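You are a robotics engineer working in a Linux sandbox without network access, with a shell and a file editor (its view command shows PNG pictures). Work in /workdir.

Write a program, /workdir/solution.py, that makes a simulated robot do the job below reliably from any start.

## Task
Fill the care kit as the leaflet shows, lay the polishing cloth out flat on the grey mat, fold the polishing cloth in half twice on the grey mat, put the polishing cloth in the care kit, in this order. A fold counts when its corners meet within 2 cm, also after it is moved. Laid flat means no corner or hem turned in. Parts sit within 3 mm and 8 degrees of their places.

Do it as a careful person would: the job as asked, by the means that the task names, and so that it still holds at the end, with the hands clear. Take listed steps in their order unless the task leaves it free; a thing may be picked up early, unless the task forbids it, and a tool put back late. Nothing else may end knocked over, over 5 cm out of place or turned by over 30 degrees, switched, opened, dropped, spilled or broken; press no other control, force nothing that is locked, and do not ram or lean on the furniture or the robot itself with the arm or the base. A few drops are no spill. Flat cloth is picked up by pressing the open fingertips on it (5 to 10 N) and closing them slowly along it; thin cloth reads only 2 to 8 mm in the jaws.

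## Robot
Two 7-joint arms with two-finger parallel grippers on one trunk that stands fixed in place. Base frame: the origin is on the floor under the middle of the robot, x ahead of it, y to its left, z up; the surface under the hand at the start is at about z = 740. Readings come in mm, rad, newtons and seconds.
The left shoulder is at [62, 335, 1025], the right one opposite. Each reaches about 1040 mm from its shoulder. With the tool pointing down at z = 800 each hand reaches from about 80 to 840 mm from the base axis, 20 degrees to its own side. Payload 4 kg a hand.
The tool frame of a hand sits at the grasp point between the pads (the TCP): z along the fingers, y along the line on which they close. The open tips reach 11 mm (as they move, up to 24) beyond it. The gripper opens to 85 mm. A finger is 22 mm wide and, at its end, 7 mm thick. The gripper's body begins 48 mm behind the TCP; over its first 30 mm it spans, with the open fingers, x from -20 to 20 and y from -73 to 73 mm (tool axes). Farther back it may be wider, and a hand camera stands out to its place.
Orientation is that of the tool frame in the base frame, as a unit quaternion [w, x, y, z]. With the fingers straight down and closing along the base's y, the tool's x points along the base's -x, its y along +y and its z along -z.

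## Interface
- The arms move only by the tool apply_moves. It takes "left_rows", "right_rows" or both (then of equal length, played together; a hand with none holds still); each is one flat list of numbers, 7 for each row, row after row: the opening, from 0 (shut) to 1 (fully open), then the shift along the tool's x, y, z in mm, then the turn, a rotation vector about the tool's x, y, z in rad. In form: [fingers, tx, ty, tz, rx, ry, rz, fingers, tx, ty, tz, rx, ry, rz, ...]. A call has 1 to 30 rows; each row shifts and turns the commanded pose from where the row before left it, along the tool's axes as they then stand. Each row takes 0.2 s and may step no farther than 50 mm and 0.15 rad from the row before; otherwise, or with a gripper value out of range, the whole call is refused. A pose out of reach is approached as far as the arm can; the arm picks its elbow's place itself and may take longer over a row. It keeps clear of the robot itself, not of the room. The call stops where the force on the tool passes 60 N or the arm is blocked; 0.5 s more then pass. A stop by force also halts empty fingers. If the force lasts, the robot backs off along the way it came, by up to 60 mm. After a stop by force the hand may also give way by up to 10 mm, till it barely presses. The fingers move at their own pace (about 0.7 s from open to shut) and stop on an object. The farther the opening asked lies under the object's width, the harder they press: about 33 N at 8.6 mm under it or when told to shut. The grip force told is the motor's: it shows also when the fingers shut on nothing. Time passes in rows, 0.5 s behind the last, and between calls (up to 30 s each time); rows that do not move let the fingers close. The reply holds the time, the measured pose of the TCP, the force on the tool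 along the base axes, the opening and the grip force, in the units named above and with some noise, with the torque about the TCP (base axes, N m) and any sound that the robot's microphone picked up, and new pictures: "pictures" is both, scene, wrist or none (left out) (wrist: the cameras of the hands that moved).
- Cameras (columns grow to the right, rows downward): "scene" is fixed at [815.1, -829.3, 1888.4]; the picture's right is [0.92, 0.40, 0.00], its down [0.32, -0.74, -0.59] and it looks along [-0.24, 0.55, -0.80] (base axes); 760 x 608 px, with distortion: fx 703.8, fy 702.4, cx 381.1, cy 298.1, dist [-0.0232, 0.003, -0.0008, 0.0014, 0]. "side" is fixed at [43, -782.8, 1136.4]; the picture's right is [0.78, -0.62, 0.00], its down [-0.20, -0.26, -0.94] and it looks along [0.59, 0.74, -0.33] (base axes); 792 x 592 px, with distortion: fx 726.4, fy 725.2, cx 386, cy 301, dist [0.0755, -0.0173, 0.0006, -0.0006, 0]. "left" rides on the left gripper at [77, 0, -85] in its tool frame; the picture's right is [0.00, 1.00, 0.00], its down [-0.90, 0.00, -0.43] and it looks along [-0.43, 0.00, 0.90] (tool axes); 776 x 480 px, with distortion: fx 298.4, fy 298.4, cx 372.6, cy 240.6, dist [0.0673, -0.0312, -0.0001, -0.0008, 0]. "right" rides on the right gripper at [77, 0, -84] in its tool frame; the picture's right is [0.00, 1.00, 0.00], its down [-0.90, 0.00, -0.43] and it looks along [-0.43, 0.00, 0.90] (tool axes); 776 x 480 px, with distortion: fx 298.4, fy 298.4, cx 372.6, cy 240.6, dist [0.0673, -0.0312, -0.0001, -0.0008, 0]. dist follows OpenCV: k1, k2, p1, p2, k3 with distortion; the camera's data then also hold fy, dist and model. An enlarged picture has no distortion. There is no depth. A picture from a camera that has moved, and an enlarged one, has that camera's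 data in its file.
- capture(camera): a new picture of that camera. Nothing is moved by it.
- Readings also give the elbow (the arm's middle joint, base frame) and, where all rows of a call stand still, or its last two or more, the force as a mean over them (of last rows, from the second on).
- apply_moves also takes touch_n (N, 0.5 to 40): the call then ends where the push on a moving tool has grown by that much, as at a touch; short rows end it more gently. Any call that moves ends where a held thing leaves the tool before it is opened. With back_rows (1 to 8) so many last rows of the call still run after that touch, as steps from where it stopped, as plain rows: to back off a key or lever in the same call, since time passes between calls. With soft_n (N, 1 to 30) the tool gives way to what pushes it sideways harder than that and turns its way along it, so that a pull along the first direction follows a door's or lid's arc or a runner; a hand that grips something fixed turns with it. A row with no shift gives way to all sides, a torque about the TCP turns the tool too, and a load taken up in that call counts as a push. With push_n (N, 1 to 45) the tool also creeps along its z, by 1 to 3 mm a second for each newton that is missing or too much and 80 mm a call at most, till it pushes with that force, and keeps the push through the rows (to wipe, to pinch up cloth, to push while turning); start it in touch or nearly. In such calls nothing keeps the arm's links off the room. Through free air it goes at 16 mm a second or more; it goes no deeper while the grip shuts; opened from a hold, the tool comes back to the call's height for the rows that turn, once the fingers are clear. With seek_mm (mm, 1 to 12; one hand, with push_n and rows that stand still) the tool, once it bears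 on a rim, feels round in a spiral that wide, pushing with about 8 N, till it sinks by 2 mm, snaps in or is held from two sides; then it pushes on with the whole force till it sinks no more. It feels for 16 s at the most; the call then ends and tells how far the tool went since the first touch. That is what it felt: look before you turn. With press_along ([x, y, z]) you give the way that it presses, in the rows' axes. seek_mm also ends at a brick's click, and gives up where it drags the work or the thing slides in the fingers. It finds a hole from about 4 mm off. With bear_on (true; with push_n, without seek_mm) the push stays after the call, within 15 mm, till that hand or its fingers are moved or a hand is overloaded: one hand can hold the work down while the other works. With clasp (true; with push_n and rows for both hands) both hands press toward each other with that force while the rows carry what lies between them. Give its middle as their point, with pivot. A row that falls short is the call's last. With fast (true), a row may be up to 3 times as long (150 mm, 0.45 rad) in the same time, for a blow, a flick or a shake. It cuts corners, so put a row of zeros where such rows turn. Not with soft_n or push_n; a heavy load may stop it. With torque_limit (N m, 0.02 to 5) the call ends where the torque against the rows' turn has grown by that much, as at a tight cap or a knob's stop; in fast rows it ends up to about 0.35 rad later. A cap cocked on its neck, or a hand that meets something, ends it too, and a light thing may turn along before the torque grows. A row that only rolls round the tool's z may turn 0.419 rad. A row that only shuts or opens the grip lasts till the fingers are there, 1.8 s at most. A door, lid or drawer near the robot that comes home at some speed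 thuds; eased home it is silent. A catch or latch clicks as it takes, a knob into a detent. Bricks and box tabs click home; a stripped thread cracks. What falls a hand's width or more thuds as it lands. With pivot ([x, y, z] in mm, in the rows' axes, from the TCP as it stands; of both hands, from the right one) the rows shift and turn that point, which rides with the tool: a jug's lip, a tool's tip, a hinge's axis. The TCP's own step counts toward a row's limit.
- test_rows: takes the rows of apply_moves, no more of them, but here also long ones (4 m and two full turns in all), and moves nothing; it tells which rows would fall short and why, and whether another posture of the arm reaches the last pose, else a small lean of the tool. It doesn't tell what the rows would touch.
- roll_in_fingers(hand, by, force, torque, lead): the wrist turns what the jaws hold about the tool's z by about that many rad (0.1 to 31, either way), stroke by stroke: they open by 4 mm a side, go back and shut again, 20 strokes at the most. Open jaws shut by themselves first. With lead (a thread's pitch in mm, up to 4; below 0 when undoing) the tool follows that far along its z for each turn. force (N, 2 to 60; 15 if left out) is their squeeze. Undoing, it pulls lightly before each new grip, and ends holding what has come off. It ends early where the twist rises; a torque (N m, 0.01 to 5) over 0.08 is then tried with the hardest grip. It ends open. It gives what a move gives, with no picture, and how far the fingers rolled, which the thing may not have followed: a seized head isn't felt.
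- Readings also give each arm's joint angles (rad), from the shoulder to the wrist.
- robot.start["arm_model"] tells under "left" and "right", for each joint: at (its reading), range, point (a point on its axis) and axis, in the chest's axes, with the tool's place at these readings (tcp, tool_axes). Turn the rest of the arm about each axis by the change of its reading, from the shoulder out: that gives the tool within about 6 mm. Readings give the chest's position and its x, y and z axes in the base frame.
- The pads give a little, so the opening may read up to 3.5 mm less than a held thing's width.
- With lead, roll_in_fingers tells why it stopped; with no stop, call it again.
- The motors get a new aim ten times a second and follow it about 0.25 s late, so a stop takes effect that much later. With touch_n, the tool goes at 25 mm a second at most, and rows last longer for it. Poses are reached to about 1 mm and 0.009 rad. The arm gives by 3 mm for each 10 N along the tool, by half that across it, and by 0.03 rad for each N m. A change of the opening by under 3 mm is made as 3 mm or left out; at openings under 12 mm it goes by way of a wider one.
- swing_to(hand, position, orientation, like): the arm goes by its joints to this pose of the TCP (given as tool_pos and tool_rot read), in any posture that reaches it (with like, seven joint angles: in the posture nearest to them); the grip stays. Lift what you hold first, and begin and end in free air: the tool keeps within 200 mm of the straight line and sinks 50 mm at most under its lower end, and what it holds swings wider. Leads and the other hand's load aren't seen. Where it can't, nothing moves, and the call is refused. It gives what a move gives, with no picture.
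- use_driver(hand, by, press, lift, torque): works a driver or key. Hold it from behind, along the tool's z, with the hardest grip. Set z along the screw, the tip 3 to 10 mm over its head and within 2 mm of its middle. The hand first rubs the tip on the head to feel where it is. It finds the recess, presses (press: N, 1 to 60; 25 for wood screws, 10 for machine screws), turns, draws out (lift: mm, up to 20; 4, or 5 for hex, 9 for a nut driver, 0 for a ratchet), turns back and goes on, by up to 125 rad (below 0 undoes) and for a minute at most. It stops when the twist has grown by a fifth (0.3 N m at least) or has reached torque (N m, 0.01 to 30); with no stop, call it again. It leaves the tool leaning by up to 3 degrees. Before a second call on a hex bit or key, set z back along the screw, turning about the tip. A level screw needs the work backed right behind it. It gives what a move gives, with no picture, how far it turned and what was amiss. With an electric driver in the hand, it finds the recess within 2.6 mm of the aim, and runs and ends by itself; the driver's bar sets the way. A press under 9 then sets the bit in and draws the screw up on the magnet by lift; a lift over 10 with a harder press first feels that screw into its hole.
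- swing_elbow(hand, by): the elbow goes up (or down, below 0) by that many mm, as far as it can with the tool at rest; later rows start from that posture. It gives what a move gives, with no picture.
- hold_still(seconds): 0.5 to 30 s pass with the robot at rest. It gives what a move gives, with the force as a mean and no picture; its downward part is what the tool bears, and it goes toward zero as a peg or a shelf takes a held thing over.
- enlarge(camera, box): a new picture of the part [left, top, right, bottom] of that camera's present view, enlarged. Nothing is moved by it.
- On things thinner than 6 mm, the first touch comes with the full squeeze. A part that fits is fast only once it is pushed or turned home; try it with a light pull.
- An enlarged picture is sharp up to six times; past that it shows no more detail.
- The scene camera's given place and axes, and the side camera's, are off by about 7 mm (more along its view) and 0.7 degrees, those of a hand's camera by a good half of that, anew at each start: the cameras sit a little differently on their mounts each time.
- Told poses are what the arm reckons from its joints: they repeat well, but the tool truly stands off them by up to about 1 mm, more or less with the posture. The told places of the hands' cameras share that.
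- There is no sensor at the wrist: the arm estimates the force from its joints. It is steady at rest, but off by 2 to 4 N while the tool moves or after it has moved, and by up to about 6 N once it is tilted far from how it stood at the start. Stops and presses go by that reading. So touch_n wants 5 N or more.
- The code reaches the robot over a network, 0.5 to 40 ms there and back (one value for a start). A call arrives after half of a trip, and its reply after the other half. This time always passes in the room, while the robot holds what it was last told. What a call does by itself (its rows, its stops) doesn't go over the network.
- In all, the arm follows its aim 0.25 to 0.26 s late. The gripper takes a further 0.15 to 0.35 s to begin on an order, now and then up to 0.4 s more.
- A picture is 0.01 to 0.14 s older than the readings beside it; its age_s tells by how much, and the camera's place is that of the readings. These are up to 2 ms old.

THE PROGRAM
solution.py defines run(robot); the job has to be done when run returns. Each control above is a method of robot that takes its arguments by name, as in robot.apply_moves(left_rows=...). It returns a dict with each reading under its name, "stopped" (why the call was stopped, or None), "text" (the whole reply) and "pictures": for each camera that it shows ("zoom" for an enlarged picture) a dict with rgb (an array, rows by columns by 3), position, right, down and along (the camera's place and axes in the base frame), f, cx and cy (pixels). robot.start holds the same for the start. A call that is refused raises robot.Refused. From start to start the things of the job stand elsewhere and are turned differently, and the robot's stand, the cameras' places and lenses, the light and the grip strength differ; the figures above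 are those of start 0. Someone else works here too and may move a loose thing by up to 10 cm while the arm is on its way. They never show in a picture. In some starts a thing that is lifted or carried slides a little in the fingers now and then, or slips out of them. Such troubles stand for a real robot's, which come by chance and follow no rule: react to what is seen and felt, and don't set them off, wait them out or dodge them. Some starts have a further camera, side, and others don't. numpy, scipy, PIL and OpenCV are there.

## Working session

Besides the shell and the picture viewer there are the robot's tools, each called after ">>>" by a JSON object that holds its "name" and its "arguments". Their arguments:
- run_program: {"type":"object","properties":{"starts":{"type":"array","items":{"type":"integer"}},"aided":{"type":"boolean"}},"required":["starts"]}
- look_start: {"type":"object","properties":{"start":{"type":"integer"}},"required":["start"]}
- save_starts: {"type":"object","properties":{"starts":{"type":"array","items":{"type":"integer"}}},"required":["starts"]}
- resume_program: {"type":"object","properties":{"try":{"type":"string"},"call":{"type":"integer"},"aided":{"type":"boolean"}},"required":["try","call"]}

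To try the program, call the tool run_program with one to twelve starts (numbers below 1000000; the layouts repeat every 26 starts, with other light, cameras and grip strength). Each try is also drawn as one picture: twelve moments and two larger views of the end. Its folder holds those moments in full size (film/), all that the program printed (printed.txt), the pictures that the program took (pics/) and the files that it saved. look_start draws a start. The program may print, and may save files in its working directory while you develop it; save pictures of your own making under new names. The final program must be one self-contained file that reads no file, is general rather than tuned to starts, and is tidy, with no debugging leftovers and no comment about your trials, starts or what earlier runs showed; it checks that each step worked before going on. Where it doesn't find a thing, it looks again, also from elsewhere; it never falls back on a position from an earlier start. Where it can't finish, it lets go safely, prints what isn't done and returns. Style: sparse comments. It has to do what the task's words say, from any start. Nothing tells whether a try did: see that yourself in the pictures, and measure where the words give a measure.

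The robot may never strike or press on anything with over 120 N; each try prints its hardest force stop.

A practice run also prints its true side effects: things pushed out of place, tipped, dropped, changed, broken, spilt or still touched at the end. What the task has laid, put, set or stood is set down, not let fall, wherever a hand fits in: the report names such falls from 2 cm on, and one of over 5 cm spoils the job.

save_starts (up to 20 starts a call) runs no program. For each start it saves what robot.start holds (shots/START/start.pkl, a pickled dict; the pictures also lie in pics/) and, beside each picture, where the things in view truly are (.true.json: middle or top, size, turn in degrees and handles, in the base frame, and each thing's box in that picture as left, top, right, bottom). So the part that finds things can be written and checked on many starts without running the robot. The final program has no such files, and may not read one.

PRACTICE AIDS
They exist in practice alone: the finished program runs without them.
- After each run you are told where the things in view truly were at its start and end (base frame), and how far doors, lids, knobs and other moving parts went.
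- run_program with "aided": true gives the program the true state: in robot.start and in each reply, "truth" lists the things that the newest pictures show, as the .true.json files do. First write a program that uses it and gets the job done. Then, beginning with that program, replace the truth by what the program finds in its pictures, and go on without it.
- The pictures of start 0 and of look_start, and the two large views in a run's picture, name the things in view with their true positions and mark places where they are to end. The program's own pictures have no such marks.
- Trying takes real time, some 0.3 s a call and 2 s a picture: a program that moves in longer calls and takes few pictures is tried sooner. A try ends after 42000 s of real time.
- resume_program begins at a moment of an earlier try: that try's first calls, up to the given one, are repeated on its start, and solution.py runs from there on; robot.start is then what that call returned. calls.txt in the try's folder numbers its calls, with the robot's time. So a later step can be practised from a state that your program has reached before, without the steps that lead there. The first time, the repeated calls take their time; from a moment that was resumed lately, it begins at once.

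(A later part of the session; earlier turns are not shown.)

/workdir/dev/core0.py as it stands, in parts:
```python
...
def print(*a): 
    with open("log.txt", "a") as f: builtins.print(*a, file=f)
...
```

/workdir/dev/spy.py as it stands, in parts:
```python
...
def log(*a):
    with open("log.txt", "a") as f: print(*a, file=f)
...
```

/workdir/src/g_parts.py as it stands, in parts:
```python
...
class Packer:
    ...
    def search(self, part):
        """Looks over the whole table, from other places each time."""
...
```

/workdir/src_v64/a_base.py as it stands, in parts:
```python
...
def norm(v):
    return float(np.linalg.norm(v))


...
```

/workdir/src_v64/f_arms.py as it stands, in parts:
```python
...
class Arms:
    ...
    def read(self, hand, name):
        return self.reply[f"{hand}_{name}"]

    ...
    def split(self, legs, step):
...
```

```bash
cd /workdir; for r in 023 024; do for d in runs/${r}_*; do echo "$d $(grep -h '^{' $d/log.txt | head -1)"; sed -n '/fold_once/,$p' $d/log.txt | grep "see A\|pinch" | head -7 | cut -c1-170 | sed -n '2,7p'; done; done | head -150
```

```text
runs/023_start130 {'width': 36, 'upright': 5} {'width': 50, 'gap': 28, 'rise': 45, 'inward': 12} {'pin': 40, 'slant': -6}
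  [25] see A=0.490 L=[305, 147, 301, 138] tips=[92, 119, 83, 90] T [[466, -116], [468, -124], [748, -13], [741, -25]] open=0.51 top=753 max=301
   pinch 42 l=3.2/7 r=27.2/1
  [34] see A=0.257 L=[142, 144, 168, 128] tips=[101, 117, 95, 108] T [[701, -63], [673, -81], [679, -74], [679, -79]] open=0.27 top=765 max=33
   pinch 52 l=2.8/6 r=5.2/2
  [43] see A=0.297 L=[94, 181, 137, 249] tips=[90, 121, 91, 98, 110, 90] T [[673, -208], [682, -237], [520, -451], [627, -328]] open=0.3 top=783 max=287
runs/023_start131 {'width': 36, 'upright': 5} {'width': 48, 'gap': 34, 'rise': 52, 'inward': 16} {'pin': 34, 'slant': -7}
runs/023_start132 {'width': 36, 'upright': 5} {'width': 46, 'gap': 22, 'rise': 45, 'inward': 12} {'pin': 46, 'slant': -4}
  [25] see A=0.486 L=[303, 146, 293, 147] tips=[93, 89, 111, 85] T [[515, -105], [512, -106], [793, -1], [792, -11]] open=0.51 top=751 max=300
   pinch 42 l=4.3/11 r=20.3/0
  [34] see A=0.253 L=[147, 144, 153, 152] tips=[107, 110, 92, 110] T [[693, -77], [677, -84], [686, -66], [688, -70]] open=0.27 top=760 max=20
   pinch 58 l=4.3/8 r=4.3/9
  [43] see A=0.250 L=[151, 144, 127, 156] tips=[124, 107, 97, 88] T [[572, -413], [573, -412], [547, -395], [555, -396]] open=0.25 top=774 max=31
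runs/023_start133 {'width': 30, 'upright': 5} {'width': 50, 'gap': 28, 'rise': 45, 'inward': 12} {'pin': 40, 'slant': -4}
runs/023_start134 {'width': 30, 'upright': 5} {'width': 48, 'gap': 34, 'rise': 52, 'inward': 16} {'pin': 40, 'slant': -6}
  [29] see A=0.481 L=[297, 148, 297, 145] tips=[92, 98, 96, 95] T [[465, -112], [467, -112], [748, -10], [746, -15]] open=0.51 top=752 max=301
   pinch 42 l=3.0/5 r=33.4/0
  [38] see A=0.289 L=[149, 147, 133, 176] tips=[95, 108, 118, 110] T [[632, 49], [686, -63], [673, -81], [672, 24]] open=0.3 top=784 max=136
   pinch 52 l=4.2/5 r=0.0/31
runs/023_start135 {'width': 30, 'upright': 5} {'width': 46, 'gap': 22, 'rise': 45, 'inward': 12} {'pin': 34, 'slant': -7}
  [26] see A=0.485 L=[298, 145, 296, 147] tips=[91, 87, 104, 90] T [[464, -113], [462, -113], [743, -14], [744, -15]] open=0.51 top=752 max=299
   pinch 42 l=3.6/5 r=20.9/0
  [35] see A=0.248 L=[143, 140, 159, 147] tips=[100, 97, 94] T [[697, -76], [680, -78], [681, -70], [691, -70]] open=0.26 top=764 max=17
   pinch 46 l=6.5/15 r=4.3/8
  [44] see A=0.279 L=[196, 145, 169, 89] tips=[105, 121, 113, 84] T [[517, -356], [629, -231], [502, -352], [512, -348]] open=0.27 top=796 max=175
runs/023_start136 {'width': 36, 'upright': 16} {'width': 50, 'gap': 28, 'rise': 45, 'inward': 12} {'pin': 46, 'slant': -4}
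  [24] see A=0.482 L=[302, 145, 299, 140] tips=[89, 105, 90, 93] T [[464, -108], [461, -108], [743, -5], [741, -12]] open=0.51 top=752 max=300
   pinch 42 l=2.7/5 r=27.4/0
  [33] see A=0.250 L=[149, 145, 150, 154] tips=[100, 91, 93, 102] T [[684, -89], [655, -69], [678, -73], [680, -78]] open=0.27 top=754 max=35
   pinch 58 l=4.6/9 r=7.6/20
  [42] see A=0.252 L=[141, 158, 140, 153] tips=[115, 92, 106, 92] T [[503, -413], [527, -396], [494, -397], [503, -401]] open=0.26 top=764 max=33
runs/023_start138 {'width': 36, 'upright': 16} {'width': 48, 'gap': 34, 'rise': 52, 'inward': 16} {'pin': 40, 'slant': -4}
runs/023_start141 {'width': 36, 'upright': 16} {'width': 46, 'gap': 22, 'rise': 45, 'inward': 12} {'pin': 40, 'slant': -6}
  [27] see A=0.490 L=[303, 147, 298, 137] tips=[100, 119, 88, 90] T [[514, -109], [519, -114], [796, -3], [791, -14]] open=0.52 top=751 max=301
   pinch 42 l=2.0/26 r=22.1/0
  [36] see A=0.262 L=[140, 146, 167, 138] tips=[95, 98, 110, 116] T [[707, -65], [687, -79], [677, -80], [687, -75]] open=0.28 top=764 max=34
   pinch 52 l=6.5/8 r=1.7/26
  [45] see A=0.310 L=[105, 286, 29, 241] tips=[96, 114, 110, 118, 103, 113] T [[713, -118], [717, -140], [575, -359], [688, -199]] open=0.31 top=783 max=278
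runs/023_start145 {'width': 42, 'upright': 5} {'width': 50, 'gap': 28, 'rise': 45, 'inward': 12} {'pin': 34, 'slant': -7}
  [27] see A=0.482 L=[300, 145, 296, 145] tips=[91, 99, 90, 91] T [[417, -106], [412, -107], [692, -2], [693, -4]] open=0.51 top=752 max=299
   pinch 42 l=3.2/5 r=26.5/1
  [36] see A=0.252 L=[149, 147, 152, 128] tips=[92, 112, 79, 114, 121] T [[682, -66], [674, -68], [663, -77], [681, -70]] open=0.27 top=763 max=22
   pinch 46 l=2.5/3 r=2.8/6
  [45] see A=0.314 L=[204, 119, 291, 109] tips=[99, 83, 97, 101] T [[680, -207], [672, -209], [476, -411], [475, -401]] open=0.32 top=782 max=288
runs/023_start149 {'width': 42, 'upright': 5} {'width': 48, 'gap': 34, 'rise': 52, 'inward': 16} {'pin': 46, 'slant': -4}
  [25] see A=0.494 L=[302, 146, 302, 146] tips=[92, 99, 91, 96] T [[516, -91], [511, -90], [793, 13], [792, 9]] open=0.51 top=752 max=300
   pinch 42 l=4.0/11 r=34.0/0
  [34] see A=0.262 L=[132, 148, 159, 142] tips=[92, 121, 124, 115, 126] T [[698, -71], [686, -75], [674, -83], [686, -79]] open=0.28 top=760 max=27
runs/023_start152 {'width': 42, 'upright': 5} {'width': 46, 'gap': 22, 'rise': 45, 'inward': 12} {'pin': 40, 'slant': -4}
  [29] see A=0.483 L=[301, 145, 299, 145] tips=[95, 93, 88, 94] T [[517, -107], [511, -106], [790, -5], [791, -4]] open=0.51 top=755 max=298
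   pinch 42 l=3.2/6 r=20.4/0
  [38] see A=0.254 L=[145, 144, 153, 160] tips=[100, 82, 94, 116] T [[688, -86], [665, -74], [682, -68], [688, -67]] open=0.27 top=756 max=26
   pinch 52 l=2.8/10 r=4.4/8
  [47] see A=0.259 L=[132, 166, 128, 155] tips=[107, 82, 101, 107, 105] T [[560, -417], [577, -412], [538, -390], [554, -389]] open=0.27 top=772 max=45
runs/024_start156 {'shift': 3.5} {'width': 42}
runs/024_start157 {'shift': 0} {'width': 42, 'bare': 9}
  [27] see A=0.489 L=[301, 148, 298, 145] tips=[87, 99, 95, 95] T [[563, -110], [563, -107], [844, -2], [842, -5]] open=0.51 top=752 max=301
   pinch 42 l=2.9/8 r=2.9/3
  [36] see A=0.308 L=[151, 146, 136, 189] tips=[100, 97, 93, 87, 108] T [[724, 116], [737, 21], [723, 38], [698, 131]] open=0.32 top=768 max=117
   pinch 60 l=6.7/11 r=6.4/14
  [45] see A=0.310 L=[101, 152, 135, 221] tips=[106, 94, 91] T [[732, -295], [713, -358], [736, -300], [675, -232]] open=0.31 top=777 max=132
runs/024_start158 {'shift': 3.5, 'width': 30} {'width': 50}
  [27] see A=0.488 L=[299, 148, 295, 155] tips=[91, 107, 92, 95] T [[510, -115], [514, -110], [796, -3], [793, -25]] open=0.51 top=751 max=307
   pinch 50 l=4.3/21 r=3.2/21
  [36] see A=0.254 L=[153, 146, 150, 150] tips=[107, 96, 108, 97] T [[687, 31], [680, 24], [681, 45], [690, 32]] open=0.27 top=767 max=21
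   pinch 60 l=2.0/21 r=4.3/6
  [45] see A=0.267 L=[154, 149, 145, 149] tips=[104, 100, 94] T [[668, -315], [642, -356], [646, -293], [661, -301]] open=0.27 top=775 max=63
runs/024_start159 {'shift': 0} {'width': 50, 'bare': 9}
  [26] see A=0.491 L=[301, 147, 296, 148] tips=[88, 101, 90, 92] T [[564, -109], [562, -108], [842, -6], [843, -5]] open=0.52 top=752 max=299
   pinch 50 l=2.1/43 r=2.9/5
  [35] see A=0.297 L=[150, 147, 137, 185] tips=[120, 96, 85, 110] T [[685, 95], [739, 18], [720, 42], [696, 108]] open=0.31 top=772 max=100
   pinch 60 l=5.2/6 r=2.3/42
  [44] see A=0.319 L=[127, 141, 147, 224] tips=[97, 110, 124, 101, 91] T [[686, -223], [735, -310], [732, -287], [674, -238]] open=0.33 top=766 max=100
runs/024_start160 {'shift': 3.5} {'width': 42}
  [28] see A=0.485 L=[301, 147, 298, 141] tips=[89, 107, 94, 91] T [[462, -109], [460, -107], [741, -4], [741, -10]] open=0.51 top=752 max=299
   pinch 42 l=2.1/27 r=2.7/5
  [38] see A=0.304 L=[146, 147, 137, 189] tips=[102, 90, 101, 115, 118] T [[608, 101], [691, 25], [686, 27], [645, 154]] open=0.32 top=765 max=137
  [42] see A=0.299 L=[144, 148, 136, 189] tips=[116, 99, 92, 99, 115] T [[608, 99], [690, 28], [682, 33], [640, 154]] open=0.32 top=765 max=136
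   pinch 60 l=3.9/5 r=8.4/14
  [51] see A=0.290 L=[148, 114, 174, 160] tips=[101, 107, 118, 106] T [[475, -295], [489, -379], [546, -332], [500, -281]] open=0.28 top=784 max=99
runs/024_start161 {'shift': 0} {'width': 42, 'bare': 9}
  [27] see A=0.477 L=[301, 148, 301, 134] tips=[91, 107, 85, 81] T [[462, -107], [467, -104], [746, 1], [742, -8]] open=0.51 top=751 max=304
   pinch 42 l=3.2/6 r=1.6/43
  [37] see A=0.303 L=[145, 143, 132, 192] tips=[100, 115, 93, 93, 109] T [[676, 121], [694, 13], [681, 42], [663, 123]] open=0.33 top=766 max=114
  [41] see A=0.303 L=[145, 143, 133, 191] tips=[99, 120, 92, 91, 109] T [[671, 123], [692, 20], [679, 46], [658, 126]] open=0.33 top=766 max=111
   pinch 60 l=2.3/43 r=4.3/13
  [50] see A=0.291 L=[118, 154, 126, 215] tips=[110, 105, 105, 89, 108] T [[600, -179], [645, -273], [633, -245], [584, -183]] open=0.3 top=776 max=109
runs/024_start162 {'shift': 3.5, 'width': 30} {'width': 50}
  [25] see A=0.489 L=[302, 148, 293, 147] tips=[95, 95, 110, 87] T [[467, -115], [465, -112], [745, -3], [744, -13]] open=0.51 top=751 max=300
   pinch 50 l=2.3/22 r=5.3/5
  [34] see A=0.272 L=[139, 150, 138, 168] tips=[101, 99, 121, 99, 97] T [[691, 34], [689, 21], [679, 64], [688, 67]] open=0.29 top=764 max=46
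  [38] see A=0.262 L=[140, 151, 160, 141] tips=[104, 96, 99, 104, 97] T [[684, 42], [676, 36], [675, 69], [684, 70]] open=0.28 top=765 max=35
   pinch 60 l=4.4/5 r=3.7/23
  [47] see A=0.136 L=[82, 173, 58, 162] tips=[102, 81, 122, 117, 120, 75] T [[511, -423], [478, -461], [504, -364], [500, -352]] open=0.15 top=812 max=111
runs/024_start164 {'shift': 0} {'width': 50, 'bare': 9}
runs/024_start167 {'shift': 3.5} {'width': 42}
  [27] see A=0.484 L=[298, 145, 293, 152] tips=[91, 117, 88, 93] T [[509, -107], [515, -105], [794, 6], [790, -15]] open=0.51 top=750 max=307
   pinch 42 l=3.6/7 r=7.9/16
  [37] see A=0.264 L=[144, 148, 157, 162] tips=[102, 98, 93, 99] T [[707, 27], [696, 7], [683, 45], [694, 29]] open=0.28 top=757 max=40
  [41] see A=0.259 L=[144, 148, 154, 159] tips=[102, 99, 87, 98] T [[703, 28], [683, 21], [683, 45], [692, 30]] open=0.28 top=756 max=26
   pinch 60 l=7.2/7 r=6.8/13
  [50] see A=0.260 L=[157, 150, 135, 149] tips=[105, 96, 89, 119, 97] T [[683, -203], [647, -253], [627, -191], [668, -206]] open=0.27 top=768 max=65
runs/024_start171 {'shift': 0} {'width': 42, 'bare': 9}
runs/024_start175 {'shift': 3.5, 'width': 30} {'width': 50}
runs/024_start178 {'shift': 0} {'width': 50, 'bare': 9}
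  [29] see A=0.482 L=[300, 146, 296, 145] tips=[87, 103, 87, 89] T [[513, -110], [515, -107], [793, -4], [789, 1]] open=0.51 top=752 max=299
   pinch 50 l=2.8/10 r=2.8/10
  [38] see A=0.312 L=[158, 142, 134, 200] tips=[93, 96, 104] T [[602, 122], [697, 12], [689, 32], [667, 106]] open=0.33 top=770 max=145
  [42] see A=0.310 L=[158, 144, 136, 195] tips=[93, 99, 101] T [[604, 122], [696, 18], [686, 36], [665, 107]] open=0.33 top=769 max=139
   pinch 60 l=2.4/40 r=3.2/14
  [51] see A=0.323 L=[104, 170, 143, 194] tips=[109, 110, 103] T [[605, -223], [663, -366], [695, -311], [656, -261]] open=0.32 top=788 max=154
```

```bash
cd /workdir; ls runs/071_start501 runs/071_start501/pics | tr '\n' ' '; cat dev/mont.py; cat dev/sq.py | head -40; cat dev/v0.py; cat dev/pv.py
```

```text
runs/071_start501: calls.txt film film.png log.txt pics printed.txt r000.pkl r003.pkl r004.pkl r005.pkl r006.pkl r009.pkl r010.pkl r013.pkl r017.pkl r018.pkl r019.pkl r020.pkl r023.pkl r027.pkl r028.pkl r029.pkl r030.pkl r033.pkl r038.pkl r039.pkl r041.pkl r042.pkl r049.pkl r050.pkl r053.pkl r058.pkl r059.pkl r060.pkl r062.pkl r072.pkl r074.pkl r080.pkl r083.pkl r085.pkl r090.pkl r092.pkl r093.pkl r096.pkl r102.pkl r103.pkl r105.pkl r106.pkl solution.py  runs/071_start501/pics: 000_left.json 000_left.png 000_right.json 000_right.png 000_scene.json 000_scene.png 000_side.json 000_side.png 005_left.json 005_left.png 005_right.json 005_right.png 006_left.json 006_left.png 006_right.json 006_right.png 008_left.json 008_left.png 008_right.json 008_right.png 009_left.json 009_left.png 014_right.json 014_right.png 015_right.json 015_right.png 020_right.json 020_right.png 026_right.json 026_right.png 027_right.json 027_right.png 028_right.json 028_right.png 030_right.json 030_right.png 035_right.json 035_right.png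 040_right.json 040_right.png 041_right.json 041_right.png 042_right.json 042_right.png 044_right.json 044_right.png 048_right.json 048_right.png 055_right.json 055_right.png 056_right.json 056_right.png 059_left.json 059_left.png 060_left.json 060_left.png 069_right.json 069_right.png 070_right.json 070_right.png 074_right.json 074_right.png 080_right.json 080_right.png 081_right.json 081_right.png 082_left.json 082_left.png 082_right.json 082_right.png 085_left.json 085_left.png 085_right.json 085_right.png 097_left.json 097_left.png 097_right.json 097_right.png 099_left.json 099_left.png 099_right.json 099_right.png 107_left.json 107_left.png 107_right.json 107_right.png 110_right.json 110_right.png 113_left.json 113_left.png 113_right.json 113_right.png 119_left.json 119_left.png 119_right.json 119_right.png 121_left.json 121_left.png 121_right.json 121_right.png 123_left.json 123_left.png 123_right.json 123_right.png 126_right.json 126_right.png 133_left.json 133_left.png 133_right.json 133_right.png 134_left.json 134_left.png 134_right.json 134_right.png 136_right.json 136_right.png 138_right.json 138_right.png import sys, cv2, numpy as np
def mont(ims, cols, scale=1.0, labels=None):
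    out=[]
    h=max(i.shape[0] for i in ims); w=max(i.shape[1] for i in ims)
    for k,i in enumerate(ims):
        c=np.zeros((h,w,3),np.uint8); c[:i.shape[0],:i.shape[1]]=i if i.ndim==3 else i[...,None]
        c=cv2.resize(c,None,fx=scale,fy=scale,interpolation=cv2.INTER_AREA if scale<1 else cv2.INTER_CUBIC)
        if labels: cv2.putText(c,str(labels[k]),(5,20),0,0.6,(0,0,255),2)
        out.append(c)
    while len(out)%cols: out.append(np.zeros_like(out[0]))
    return np.vstack([np.hstack(out[i:i+cols]) for i in range(0,len(out),cols)])
if __name__=='__main__':
    o=sys.argv[1]; cols=int(sys.argv[2]); sc=float(sys.argv[3]); fs=sys.argv[4:]
    cv2.imwrite(o,mont([cv2.imread(f) for f in fs],cols,sc,[f.replace('pics/','').replace('.png','')[-22:] for f in fs]))
# zoomed top views round the cloth:  python dev/sq.py out.png cols half run:call,call ...
import sys; sys.path.insert(0,'/workdir/dev')
exec(open('/workdir/dev/top.py').read().split("if __name__")[0])
ims=[];labs=[]; half=int(sys.argv[3]); cell=half/215
for a in sys.argv[4:]:
    run,_,pick=a.partition(':'); M=mounts_of(run)
    for n,r,T in frames(run):
        if str(n) not in pick.split(','): continue
        t=T['polishing cloth']; C=np.array(t['own_corners']); c=level(t['centre'],C[:,2].min()+1); V=views_of(r,M)
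        if 'right' in V: V={'right':V['right']}
        im,ch=topview(V,c,half,cell)
        for k,p in enumerate(C):
            u,v=int(215-(p[1]-c[1])/cell),int(215-(p[0]-c[0])/cell); cv2.circle(im,(u,v),2,(255,0,0),1); cv2.putText(im,str(k),(u+4,v),0,0.4,(255,0,0),1)
        ims.append(im); labs.append(f"{run[-3:]} {n}")
cv2.imwrite('/workdir/view/'+sys.argv[1],mont(ims,int(sys.argv[2]),1.0,labs))
def resumed(robot, text):
    robot = Spy(robot); arms = Arms(robot)
    m = eval(re.search(r"cal (\[.*?\]) (\[.*?\])", text)[2]); M = eval(re.search(r"(\{'left.*?\})", text)[1], {'array': np.array})
    for h in HANDS: arms.mounts[h][:] = M[h]; arms.goal[h] = arms.goal[h]._replace(width=85 if arms.goal[h].width > 84 else arms.goal[h].width)
    log(text); mat = Frame(m[0] + 0.5, m[1], 0); return arms, Folder(arms, mat, Frame(mat.x + 92, mat.y - 322, 0))
def snap(arms, centre, half=170, cam='side'):
    if cam not in CAMS:
        try: CAMS[cam] = arms.robot.capture(camera=cam)['pictures'][cam]
        except Exception: CAMS[cam] = None
    c = CAMS[cam]
    if c is None: return
    d = centre - c["position"]; z = d @ c["along"]; u, v = c["cx"] + c["f"] * d @ c["right"] / z, c["cy"] + c["f"] * d @ c["down"] / z
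    k = half * c["f"] / z; H, W = c["rgb"].shape[:2]
    arms.robot.enlarge(camera=cam, box=[int(max(0, u - k)), int(max(0, v - k * .78)), int(min(W, u + k)), int(min(H, v + k * .78))])
CAMS = {}
def variant():
    """Counts the runs of this solution, so that several resumes in a row try several variants."""
    mine = int(os.path.basename(os.getcwd())[:3]) if os.path.basename(os.getcwd())[:3].isdigit() else 0
    return mine - FIRST
import sys,pickle,glob,json,cv2,os,numpy as np
sys.path.insert(0,'/workdir/dev'); from mont import mont
for f in sorted(glob.glob('/workdir/src/[a-h]_*.py')): exec(open(f).read())
def views_of(run):
    """yields (call, hand, View, truth, reply) for the wrist pictures of a run made with the Spy"""
    txt=open(run+'/log.txt').read(); m=re.search(r"(\{'left.*?\})",txt)
    M=eval(m[1],{'array':np.array}) if m else {h:np.zeros(6) for h in HANDS}
    pics={}
    for j in glob.glob(run+'/pics/*.json'):
        if j.endswith(('left.json','right.json')):
            d=json.load(open(j)); pics[j]=np.array(d['position'],float)
    used=set()
    for p in sorted(glob.glob(run+'/r*.pkl')):
        r,T=pickle.load(open(p,'rb'))
        for h,pic in r['pictures'].items():
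            if h not in HANDS: continue
            c=[j for j in sorted(pics) if j.endswith(h+'.json') and j not in used and np.abs(pics[j]-pic['position']).max()<0.2]
            if not c: continue
            used.add(c[0]); pic=dict(pic,rgb=cv2.imread(c[0][:-4]+'png')[...,::-1])
            w,x,y,z=r[h+'_tool_rot']
            v=View(pic,np.array(M[h],float),(vec(*r[h+'_tool_pos']),Rotation.from_quat([x,y,z,w]).as_matrix(),min(85,r[h+'_grip_width']))); v.file=c[0][:-4]+'png'
            yield int(p[-7:-4]),h,v,T,r
```

```bash
cd /workdir/runs/071_start501; python ../../dev/mont.py ../../view/a.png 2 1.0 pics/110_right.png pics/113_right.png pics/119_right.png pics/123_right.png pics/126_right.png pics/136_right.png
```

```text
(no output)
```

View /workdir/view/a.png

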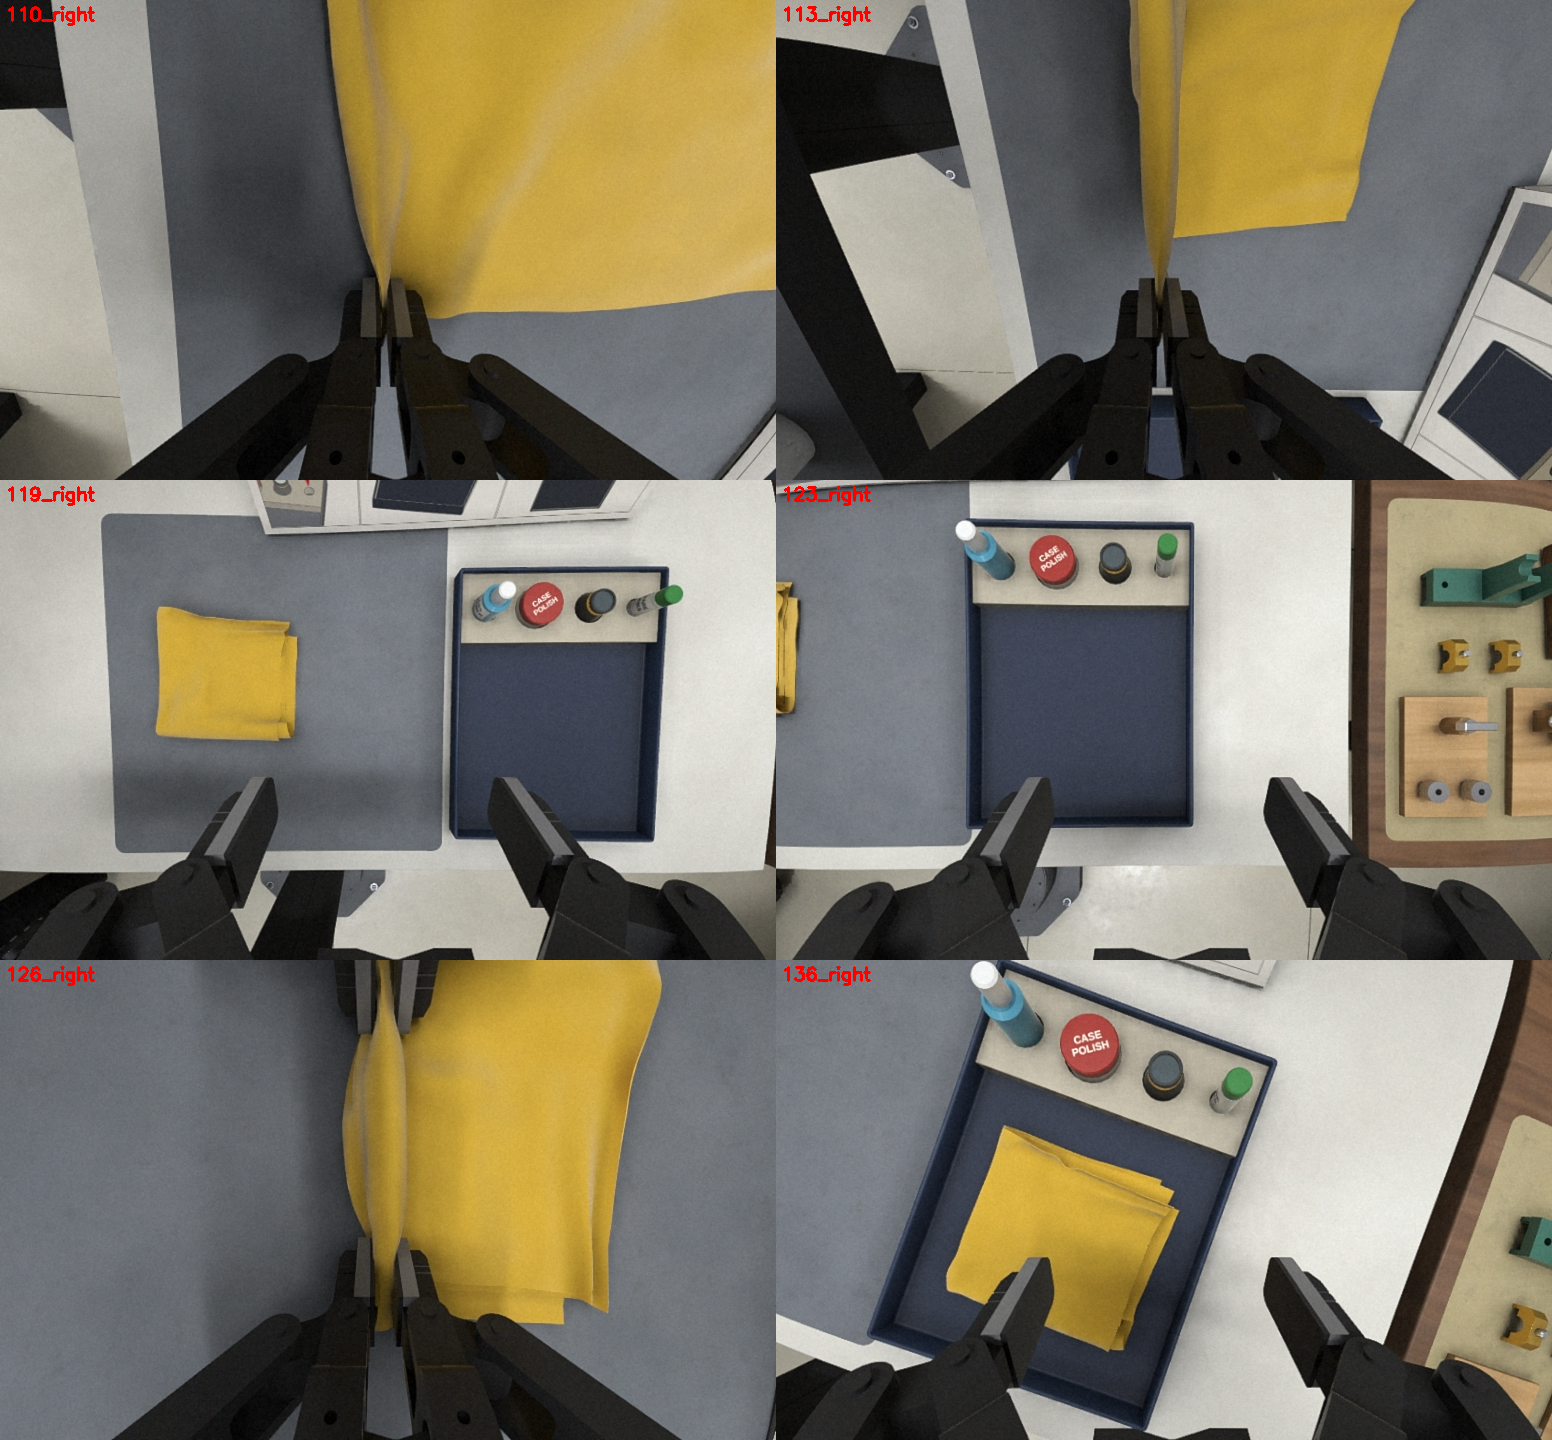

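```bash
cd /workdir; cat > dev/st.py <<'EOF'
import sys,re,glob,numpy as np
F=[];S=[]
def rel(C): C=np.array(C,float)[:,:2]; return C
def mx(C): return max(np.linalg.norm(a-b) for a in C for b in C)
for run in sys.argv[1:]:
  for d in sorted(glob.glob(f'/workdir/runs/{run}_start*')):
    try: L=open(d+'/log.txt').read().split('\n')
    except: continue
    st=None; out={}; pin={}
    for l in L:
        for k in ('fold_once','fold_twice','stow','flatten'):
            if l.endswith(' '+k): st=k
        m=re.search(r'see A=.*T (\[\[.*\]\]) open',l)
        if m and st in ('fold_once','fold_twice','stow') and st not in out: out[st]=rel(eval(m[1]))
        m=re.search(r'pinch \d+ l=([\d.]+)/(\d+) r=([\d.]+)/(\d+)',l)
        if m and st not in pin: pin[st]=f"{m[1]}/{m[2]} {m[3]}/{m[4]}"
    if 'fold_twice' not in out: continue
    C=out['fold_twice']; s=f"{d[-12:]} f2[{pin['fold_twice']:>14}] {mx(C):3.0f} "+''.join(f"({a:3.0f},{b:3.0f})" for a,b in (C-C[3])[:3])
    if 'stow' in out:
        D=out['stow']; s+=f" | st[{pin['stow']:>14}] {mx(D):3.0f} "+''.join(f"({a:3.0f},{b:3.0f})" for a,b in (D-D[3])[:3])
        if mx(C)<30 and mx(D)<45: S.append((D-D[3]-C+C[3])[:3].ravel())
    if mx(C)<40: F.append((C-C[3])[:3].ravel())
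    print(s)
np.set_printoptions(precision=1,suppress=True)
print('fold2 mean',np.mean(F,0),'sd',np.std(F,0)); 
if S: print('stow change mean',np.mean(S,0),'sd',np.std(S,0))
EOF
python dev/st.py 050 052 063 071
```

```text
050_start364 f2[ 2.0/44 3.2/13]  34 (-15,-10)( 18, -3)( -4, -8) | st[ 3.6/16 4.0/16]  31 ( -7, -8)( 22,  4)( -5,-12)
050_start366 f2[   2.6/6 4.5/6]  12 (  5,  0)(  8,  5)(  1, -5) | st[ 3.8/12 3.5/38]  14 (  1, -2)(  9,  8)(  3, -5)
050_start371 f2[  3.9/5 3.2/33]  12 (  0,-12)( -3, -8)( -3,-12) | st[  5.3/5 8.1/19]  22 (-13,-18)(-10, -7)(-10,-20)
050_start372 f2[ 1.8/31 3.5/12]  11 ( -6, -3)(  5,  0)(  2, -1) | st[ 3.5/38 6.6/22]  26 ( 16, -9)( 26, -4)(  2, -3)
050_start379 f2[  1.7/35 3.3/5]  34 (-17,-18)( 16,-10)( -4,-14) | st[ 6.9/13 3.6/36]  45 ( 23,  4)( 23, 39)( 19, 12)
050_start383 f2[  2.2/27 4.4/4]  23 (-20, -8)(-15, -5)(  3, -4) | st[  5.5/4 7.0/13]  22 (-10,-10)( 10, -1)(  3,  0)
050_start386 f2[ 2.4/13 3.7/11]  17 (-14, -1)( -1,  6)(  3, -1) | st[ 7.1/19 3.7/32]  36 ( 22,  7)( 31, 18)( 11, -4)
052_start390 f2[  7.2/14 5.2/5]  17 ( 15,  3)(  6,  3)(  0, -5) | st[   5.2/4 6.0/8]  23 ( 22,  7)( 14,  9)(  4, -3)
052_start391 f2[  4.8/7 2.9/41]  25 ( 24,  6)( 13,  9)(  1,  0) | st[ 7.0/13 6.7/19]  19 ( 15,  6)(  8,  8)( -2, -2)
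052_start392 f2[  2.0/26 4.1/3]  11 ( 10, -5)(  2, -2)(  3,-10) | st[ 7.1/13 4.4/26]  15 (  3,-10)( -2, -5)( -4,-14)
052_start393 f2[  3.9/12 3.9/9]  19 ( 17, -2)( 15,  4)( -2, -5) | st[ 3.1/12 3.1/40]  25 ( -2,-10)( -4, -6)(-19,-17)
052_start395 f2[  3.1/4 2.8/41]  21 ( 11, 13)(  6, 11)(  0, -5) | st[  5.3/8 4.8/11]  18 (  9,  9)(  7,  9)(  1, -7)
052_start397 f2[   3.6/6 3.6/6]  23 ( 18,  6)( 22,  6)(  1, -3) | st[ 7.2/19 6.1/16]  18 ( -1, -9)( 13,  3)(  2, -2)
052_start404 f2[ 2.0/42 2.4/42]  21 ( 14, -3)( 13, -1)( -4,-13) | st[ 6.8/19 3.3/42]  24 ( 11, -2)( 12, -1)( -8,-15)
052_start409 f2[   4.0/3 5.0/5]  14 ( 11,  1)(  4,  4)(  0, -8) | st[  3.3/28 5.0/5]  28 (-13,-22)(-20,-18)(-19,-21)
063_start442 f2[  7.9/17 5.0/6]  15 ( 10, 11)(  4, 10)(  3, -1) | st[   5.6/8 4.3/8]  27 (-18,-14)(-17,-11)(-14,-23)
063_start443 f2[  4.0/6 2.6/42]  15 (  6, -1)( -9, -1)(  0, -4) | st[ 2.6/36 6.9/17]  30 (-21,-18)(-26,-14)(-18,-22)
063_start445 f2[  1.9/37 4.8/9]   8 (  7, -3)(  5,  2)(  3, -5) | st[  4.3/5 7.9/19]  28 (-16,-20)(-12,-12)(-16,-23)
063_start446 f2[  7.3/24 4.1/5]  12 ( 12,  1)(  6,  2)(  2, -4) | st[ 3.5/11 5.9/17]  17 (  2,-15)( -5,-16)( -1,-16)
063_start449 f2[   3.2/4 6.4/7]  11 (  5,  6)(  1,  8)( -1, -3) | st[ 8.5/15 8.1/10]  10 ( -9, -4)( -4,  5)( -4, -5)
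063_start454 f2[   6.0/6 4.4/4]  14 ( 14,  2)(  6,  2)(  6, -3) | st[  3.6/22 6.0/6]   9 (  2,  2)(  4,  7)(  5, -2)
063_start456 f2[  3.5/28 4.9/4]  12 ( -3, -3)(-10, -2)(  1, -6) | st[  3.5/28 4.9/8]  14 (-11, -5)(-12, -1)( -2,-11)
063_start460 f2[  2.3/44 4.4/6]  12 ( -3,  0)( -8,  2)(  1, -6) | st[   5.2/6 5.2/6]  15 (-12, -6)(-11, -1)( -1,-12)
063_start467 f2[   3.9/5 4.8/7]  14 ( 11,  0)( -3, -1)(  2, -9) | st[ 3.1/31 5.9/14]  13 (  7,  2)( -2,  1)(  2,-10)
071_start497 f2[ 2.3/32 7.2/16]  12 (-10, -1)(-12, -1)( -1, -6) | st[ 3.6/10 3.6/31]  23 (-22, -7)(-17,  0)(-12,-16)
071_start498 f2[  1.9/17 7.6/6] 210 (-185, 65)(-11,-23)( -1,-37)
071_start499 f2[  2.0/28 4.9/4]  12 ( -2, -2)(  2,  3)( -1, -9) | st[ 7.9/15 3.6/29]  20 (-12,-11)( -1, -5)( -9,-18)
071_start500 f2[  1.6/39 3.1/8]  13 ( -7, -4)(-10, -2)(  1, -8) | st[ 6.8/31 6.5/40]  18 (-17, -6)(-13, -4)( -2,-11)
071_start501 f2[ 1.9/26 3.1/26]  20 ( 11,  1)( 16,  2)( -2, -7) | st[ 6.8/13 7.2/12]  30 (-19,-17)( -5,-13)(-19,-23)
071_start502 f2[  4.1/4 7.6/14] 201 (-173, 86)(-12,-35)(-32,-51)
071_start503 f2[ 2.0/40 2.9/41]  16 (  7, 11)( 11,  2)(  6, -5) | st[ 4.0/14 7.6/19]  22 ( -1,  7)(  4, -5)( -5,-15)
071_start504 f2[ 1.6/42 2.9/42]  33 (-20,-11)(-33, -5)( -3,-11) | st[  4.8/8 7.6/18]  53 (  0,-52)( -2,-32)( 26,-46)
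071_start505 f2[ 1.5/26 7.3/12] 110 (-109,-14)(-14,-28)(-15,-41)
071_start506 f2[  8.5/12 4.8/4]  13 (-10, -8)( -1, -4)(  1, -9) | st[  7.5/10 5.1/6]  16 (-11,-12)( -2,-10)(  0,-12)
071_start507 f2[ 3.2/24 3.2/24]  13 (  3,  8)( -3,  8)(  2, -4) | st[ 7.9/14 7.6/13]  15 ( -4, -2)( -3,  5)(  0,-10)
fold2 mean [ 2.6 -0.8  2.2  1.4  0.5 -6.1] sd [11.8  6.8 11.1  5.   2.5  3.5]
stow change mean [-8.2 -7.  -3.4 -4.2 -5.5 -6.2] sd [13.9  7.9 12.7  8.   7.4  6.5]
```

```bash
cd /workdir; for r in 066 067 068 069 070; do echo $r; cat runs/${r}_start442/log.txt | cut -c1-220 | tail -4; ls runs/${r}_start442/pics | grep zoom | grep png | tr '\n' ' '; done; python dev/mont.py view/a.png 3 0.62 $(for r in 066 067 068; do ls runs/${r}_start442/pics/*zoom*.png | head -2; done)
```

```text
066
  [1] see A=0.251 L=[131, 149, 137, 154] tips=[111, 117, 113, 114] T [[687, -45], [681, -46], [680, -57], [677, -56]] open=0.27 top=761 max=15
    shut l=3.3/35 r=5.3/7 [[-4.1, -1.6, 5.7], [-5.3, -0.7, 9.0]] moved [[-1, -6, -1], [2, -3, 0], [2, -3, 0], [3, -1, 0]] max 11
    hang l=2.6/35 r=5.0/5 [[-1.1, -0.9, -2.5], [-0.4, -0.3, 0.0]] moved [[8, 8, 6], [7, 11, 4], [0, 0, 0], [-8, 5, 2]] max 16
    laid l=36.3/0 r=37.0/0 [[-1.7, -1.3, -2.3], [-0.6, -0.4, 0.6]] moved [[-2, 8, 6], [-1, 12, 4], [0, 0, 0], [-3, 9, -3]] max 12
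144_zoom.png 067
  [1] see A=0.252 L=[132, 149, 137, 155] tips=[108, 118, 114, 113] T [[687, -45], [681, -46], [680, -57], [677, -56]] open=0.27 top=761 max=15
    shut l=3.3/35 r=4.0/20 [[-5.0, -1.5, 9.0], [-4.0, 0.4, 11.8]] moved [[-2, -5, 0], [1, -2, 1], [1, -3, 0], [1, -1, 0]] max 12
    hang l=3.3/34 r=3.6/35 [[-0.9, -1.5, -2.5], [-0.2, 0.6, 1.0]] moved [[15, 8, 6], [14, 12, 4], [0, 0, 0], [-7, 8, -1]] max 23
    laid l=36.0/0 r=35.6/0 [[-2.2, -2.9, -2.1], [-0.1, -1.7, 1.0]] moved [[-2, 9, 6], [-2, 12, 4], [0, 0, 0], [0, 10, -3]] max 12
145_zoom.png 068
  [1] see A=0.252 L=[131, 149, 137, 155] tips=[108, 118, 113, 113] T [[687, -45], [681, -46], [680, -57], [677, -56]] open=0.27 top=761 max=15
    shut l=3.6/9 r=3.6/6 [[-4.0, -1.6, 6.3], [-4.9, -0.4, 9.0]] moved [[-1, -3, -1], [-1, -2, 0], [0, -2, 0], [0, -1, 0]] max 13
    hang l=3.3/7 r=3.3/4 [[-1.0, -0.1, -1.7], [-0.1, -1.0, 0.8]] moved [[13, -10, 23], [12, -6, 21], [0, 0, 0], [-5, -1, 1]] max 29
    laid l=35.6/0 r=36.3/0 [[-1.6, -2.1, -1.1], [-0.8, -1.0, 2.3]] moved [[-17, -10, -2], [-14, -5, -1], [0, 0, 0], [-2, 9, -4]] max 24
145_zoom.png 069
  [1] see A=0.252 L=[132, 149, 137, 154] tips=[108, 118, 113, 113] T [[687, -45], [681, -46], [680, -57], [677, -56]] open=0.27 top=761 max=15
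    shut l=3.3/35 r=3.6/35 [[-4.5, -1.0, 3.9], [-3.8, -0.9, 7.1]] moved [[-1, -4, 0], [3, -1, 1], [5, 0, 0], [5, 1, 0]] max 10
    hang l=3.3/34 r=3.6/35 [[-2.8, -1.8, -1.4], [-0.3, 0.3, -0.1]] moved [[14, 7, 6], [14, 11, 5], [0, 0, 0], [-7, 4, 3]] max 22
    laid l=36.3/0 r=36.0/0 [[-2.4, -3.2, -2.7], [-1.0, 0.0, 2.7]] moved [[-2, 8, 6], [-1, 11, 4], [0, 0, 0], [-2, 6, -3]] max 11
145_zoom.png 070
  [1] see A=0.252 L=[132, 149, 137, 154] tips=[108, 118, 113, 113] T [[687, -45], [681, -46], [680, -57], [677, -56]] open=0.27 top=761 max=15
    shut l=6.9/15 r=6.9/11 [[-4.1, -3.7, 4.0], [-4.2, -0.1, 8.2]] moved [[-1, -3, -1], [2, -1, 0], [2, -2, 0], [1, 0, 0]] max 12
    hang l=6.3/13 r=6.3/10 [[-2.5, -1.3, -3.2], [-1.5, -1.0, -0.6]] moved [[6, 14, 11], [8, 21, 5], [0, 0, 0], [-8, 5, 3]] max 23
    laid l=35.6/0 r=36.3/0 [[-2.0, -3.0, -2.0], [-0.5, -1.4, 1.5]] moved [[-7, 14, 6], [0, 22, 5], [0, 0, 0], [-2, 10, -3]] max 22
145_zoom.png 
```

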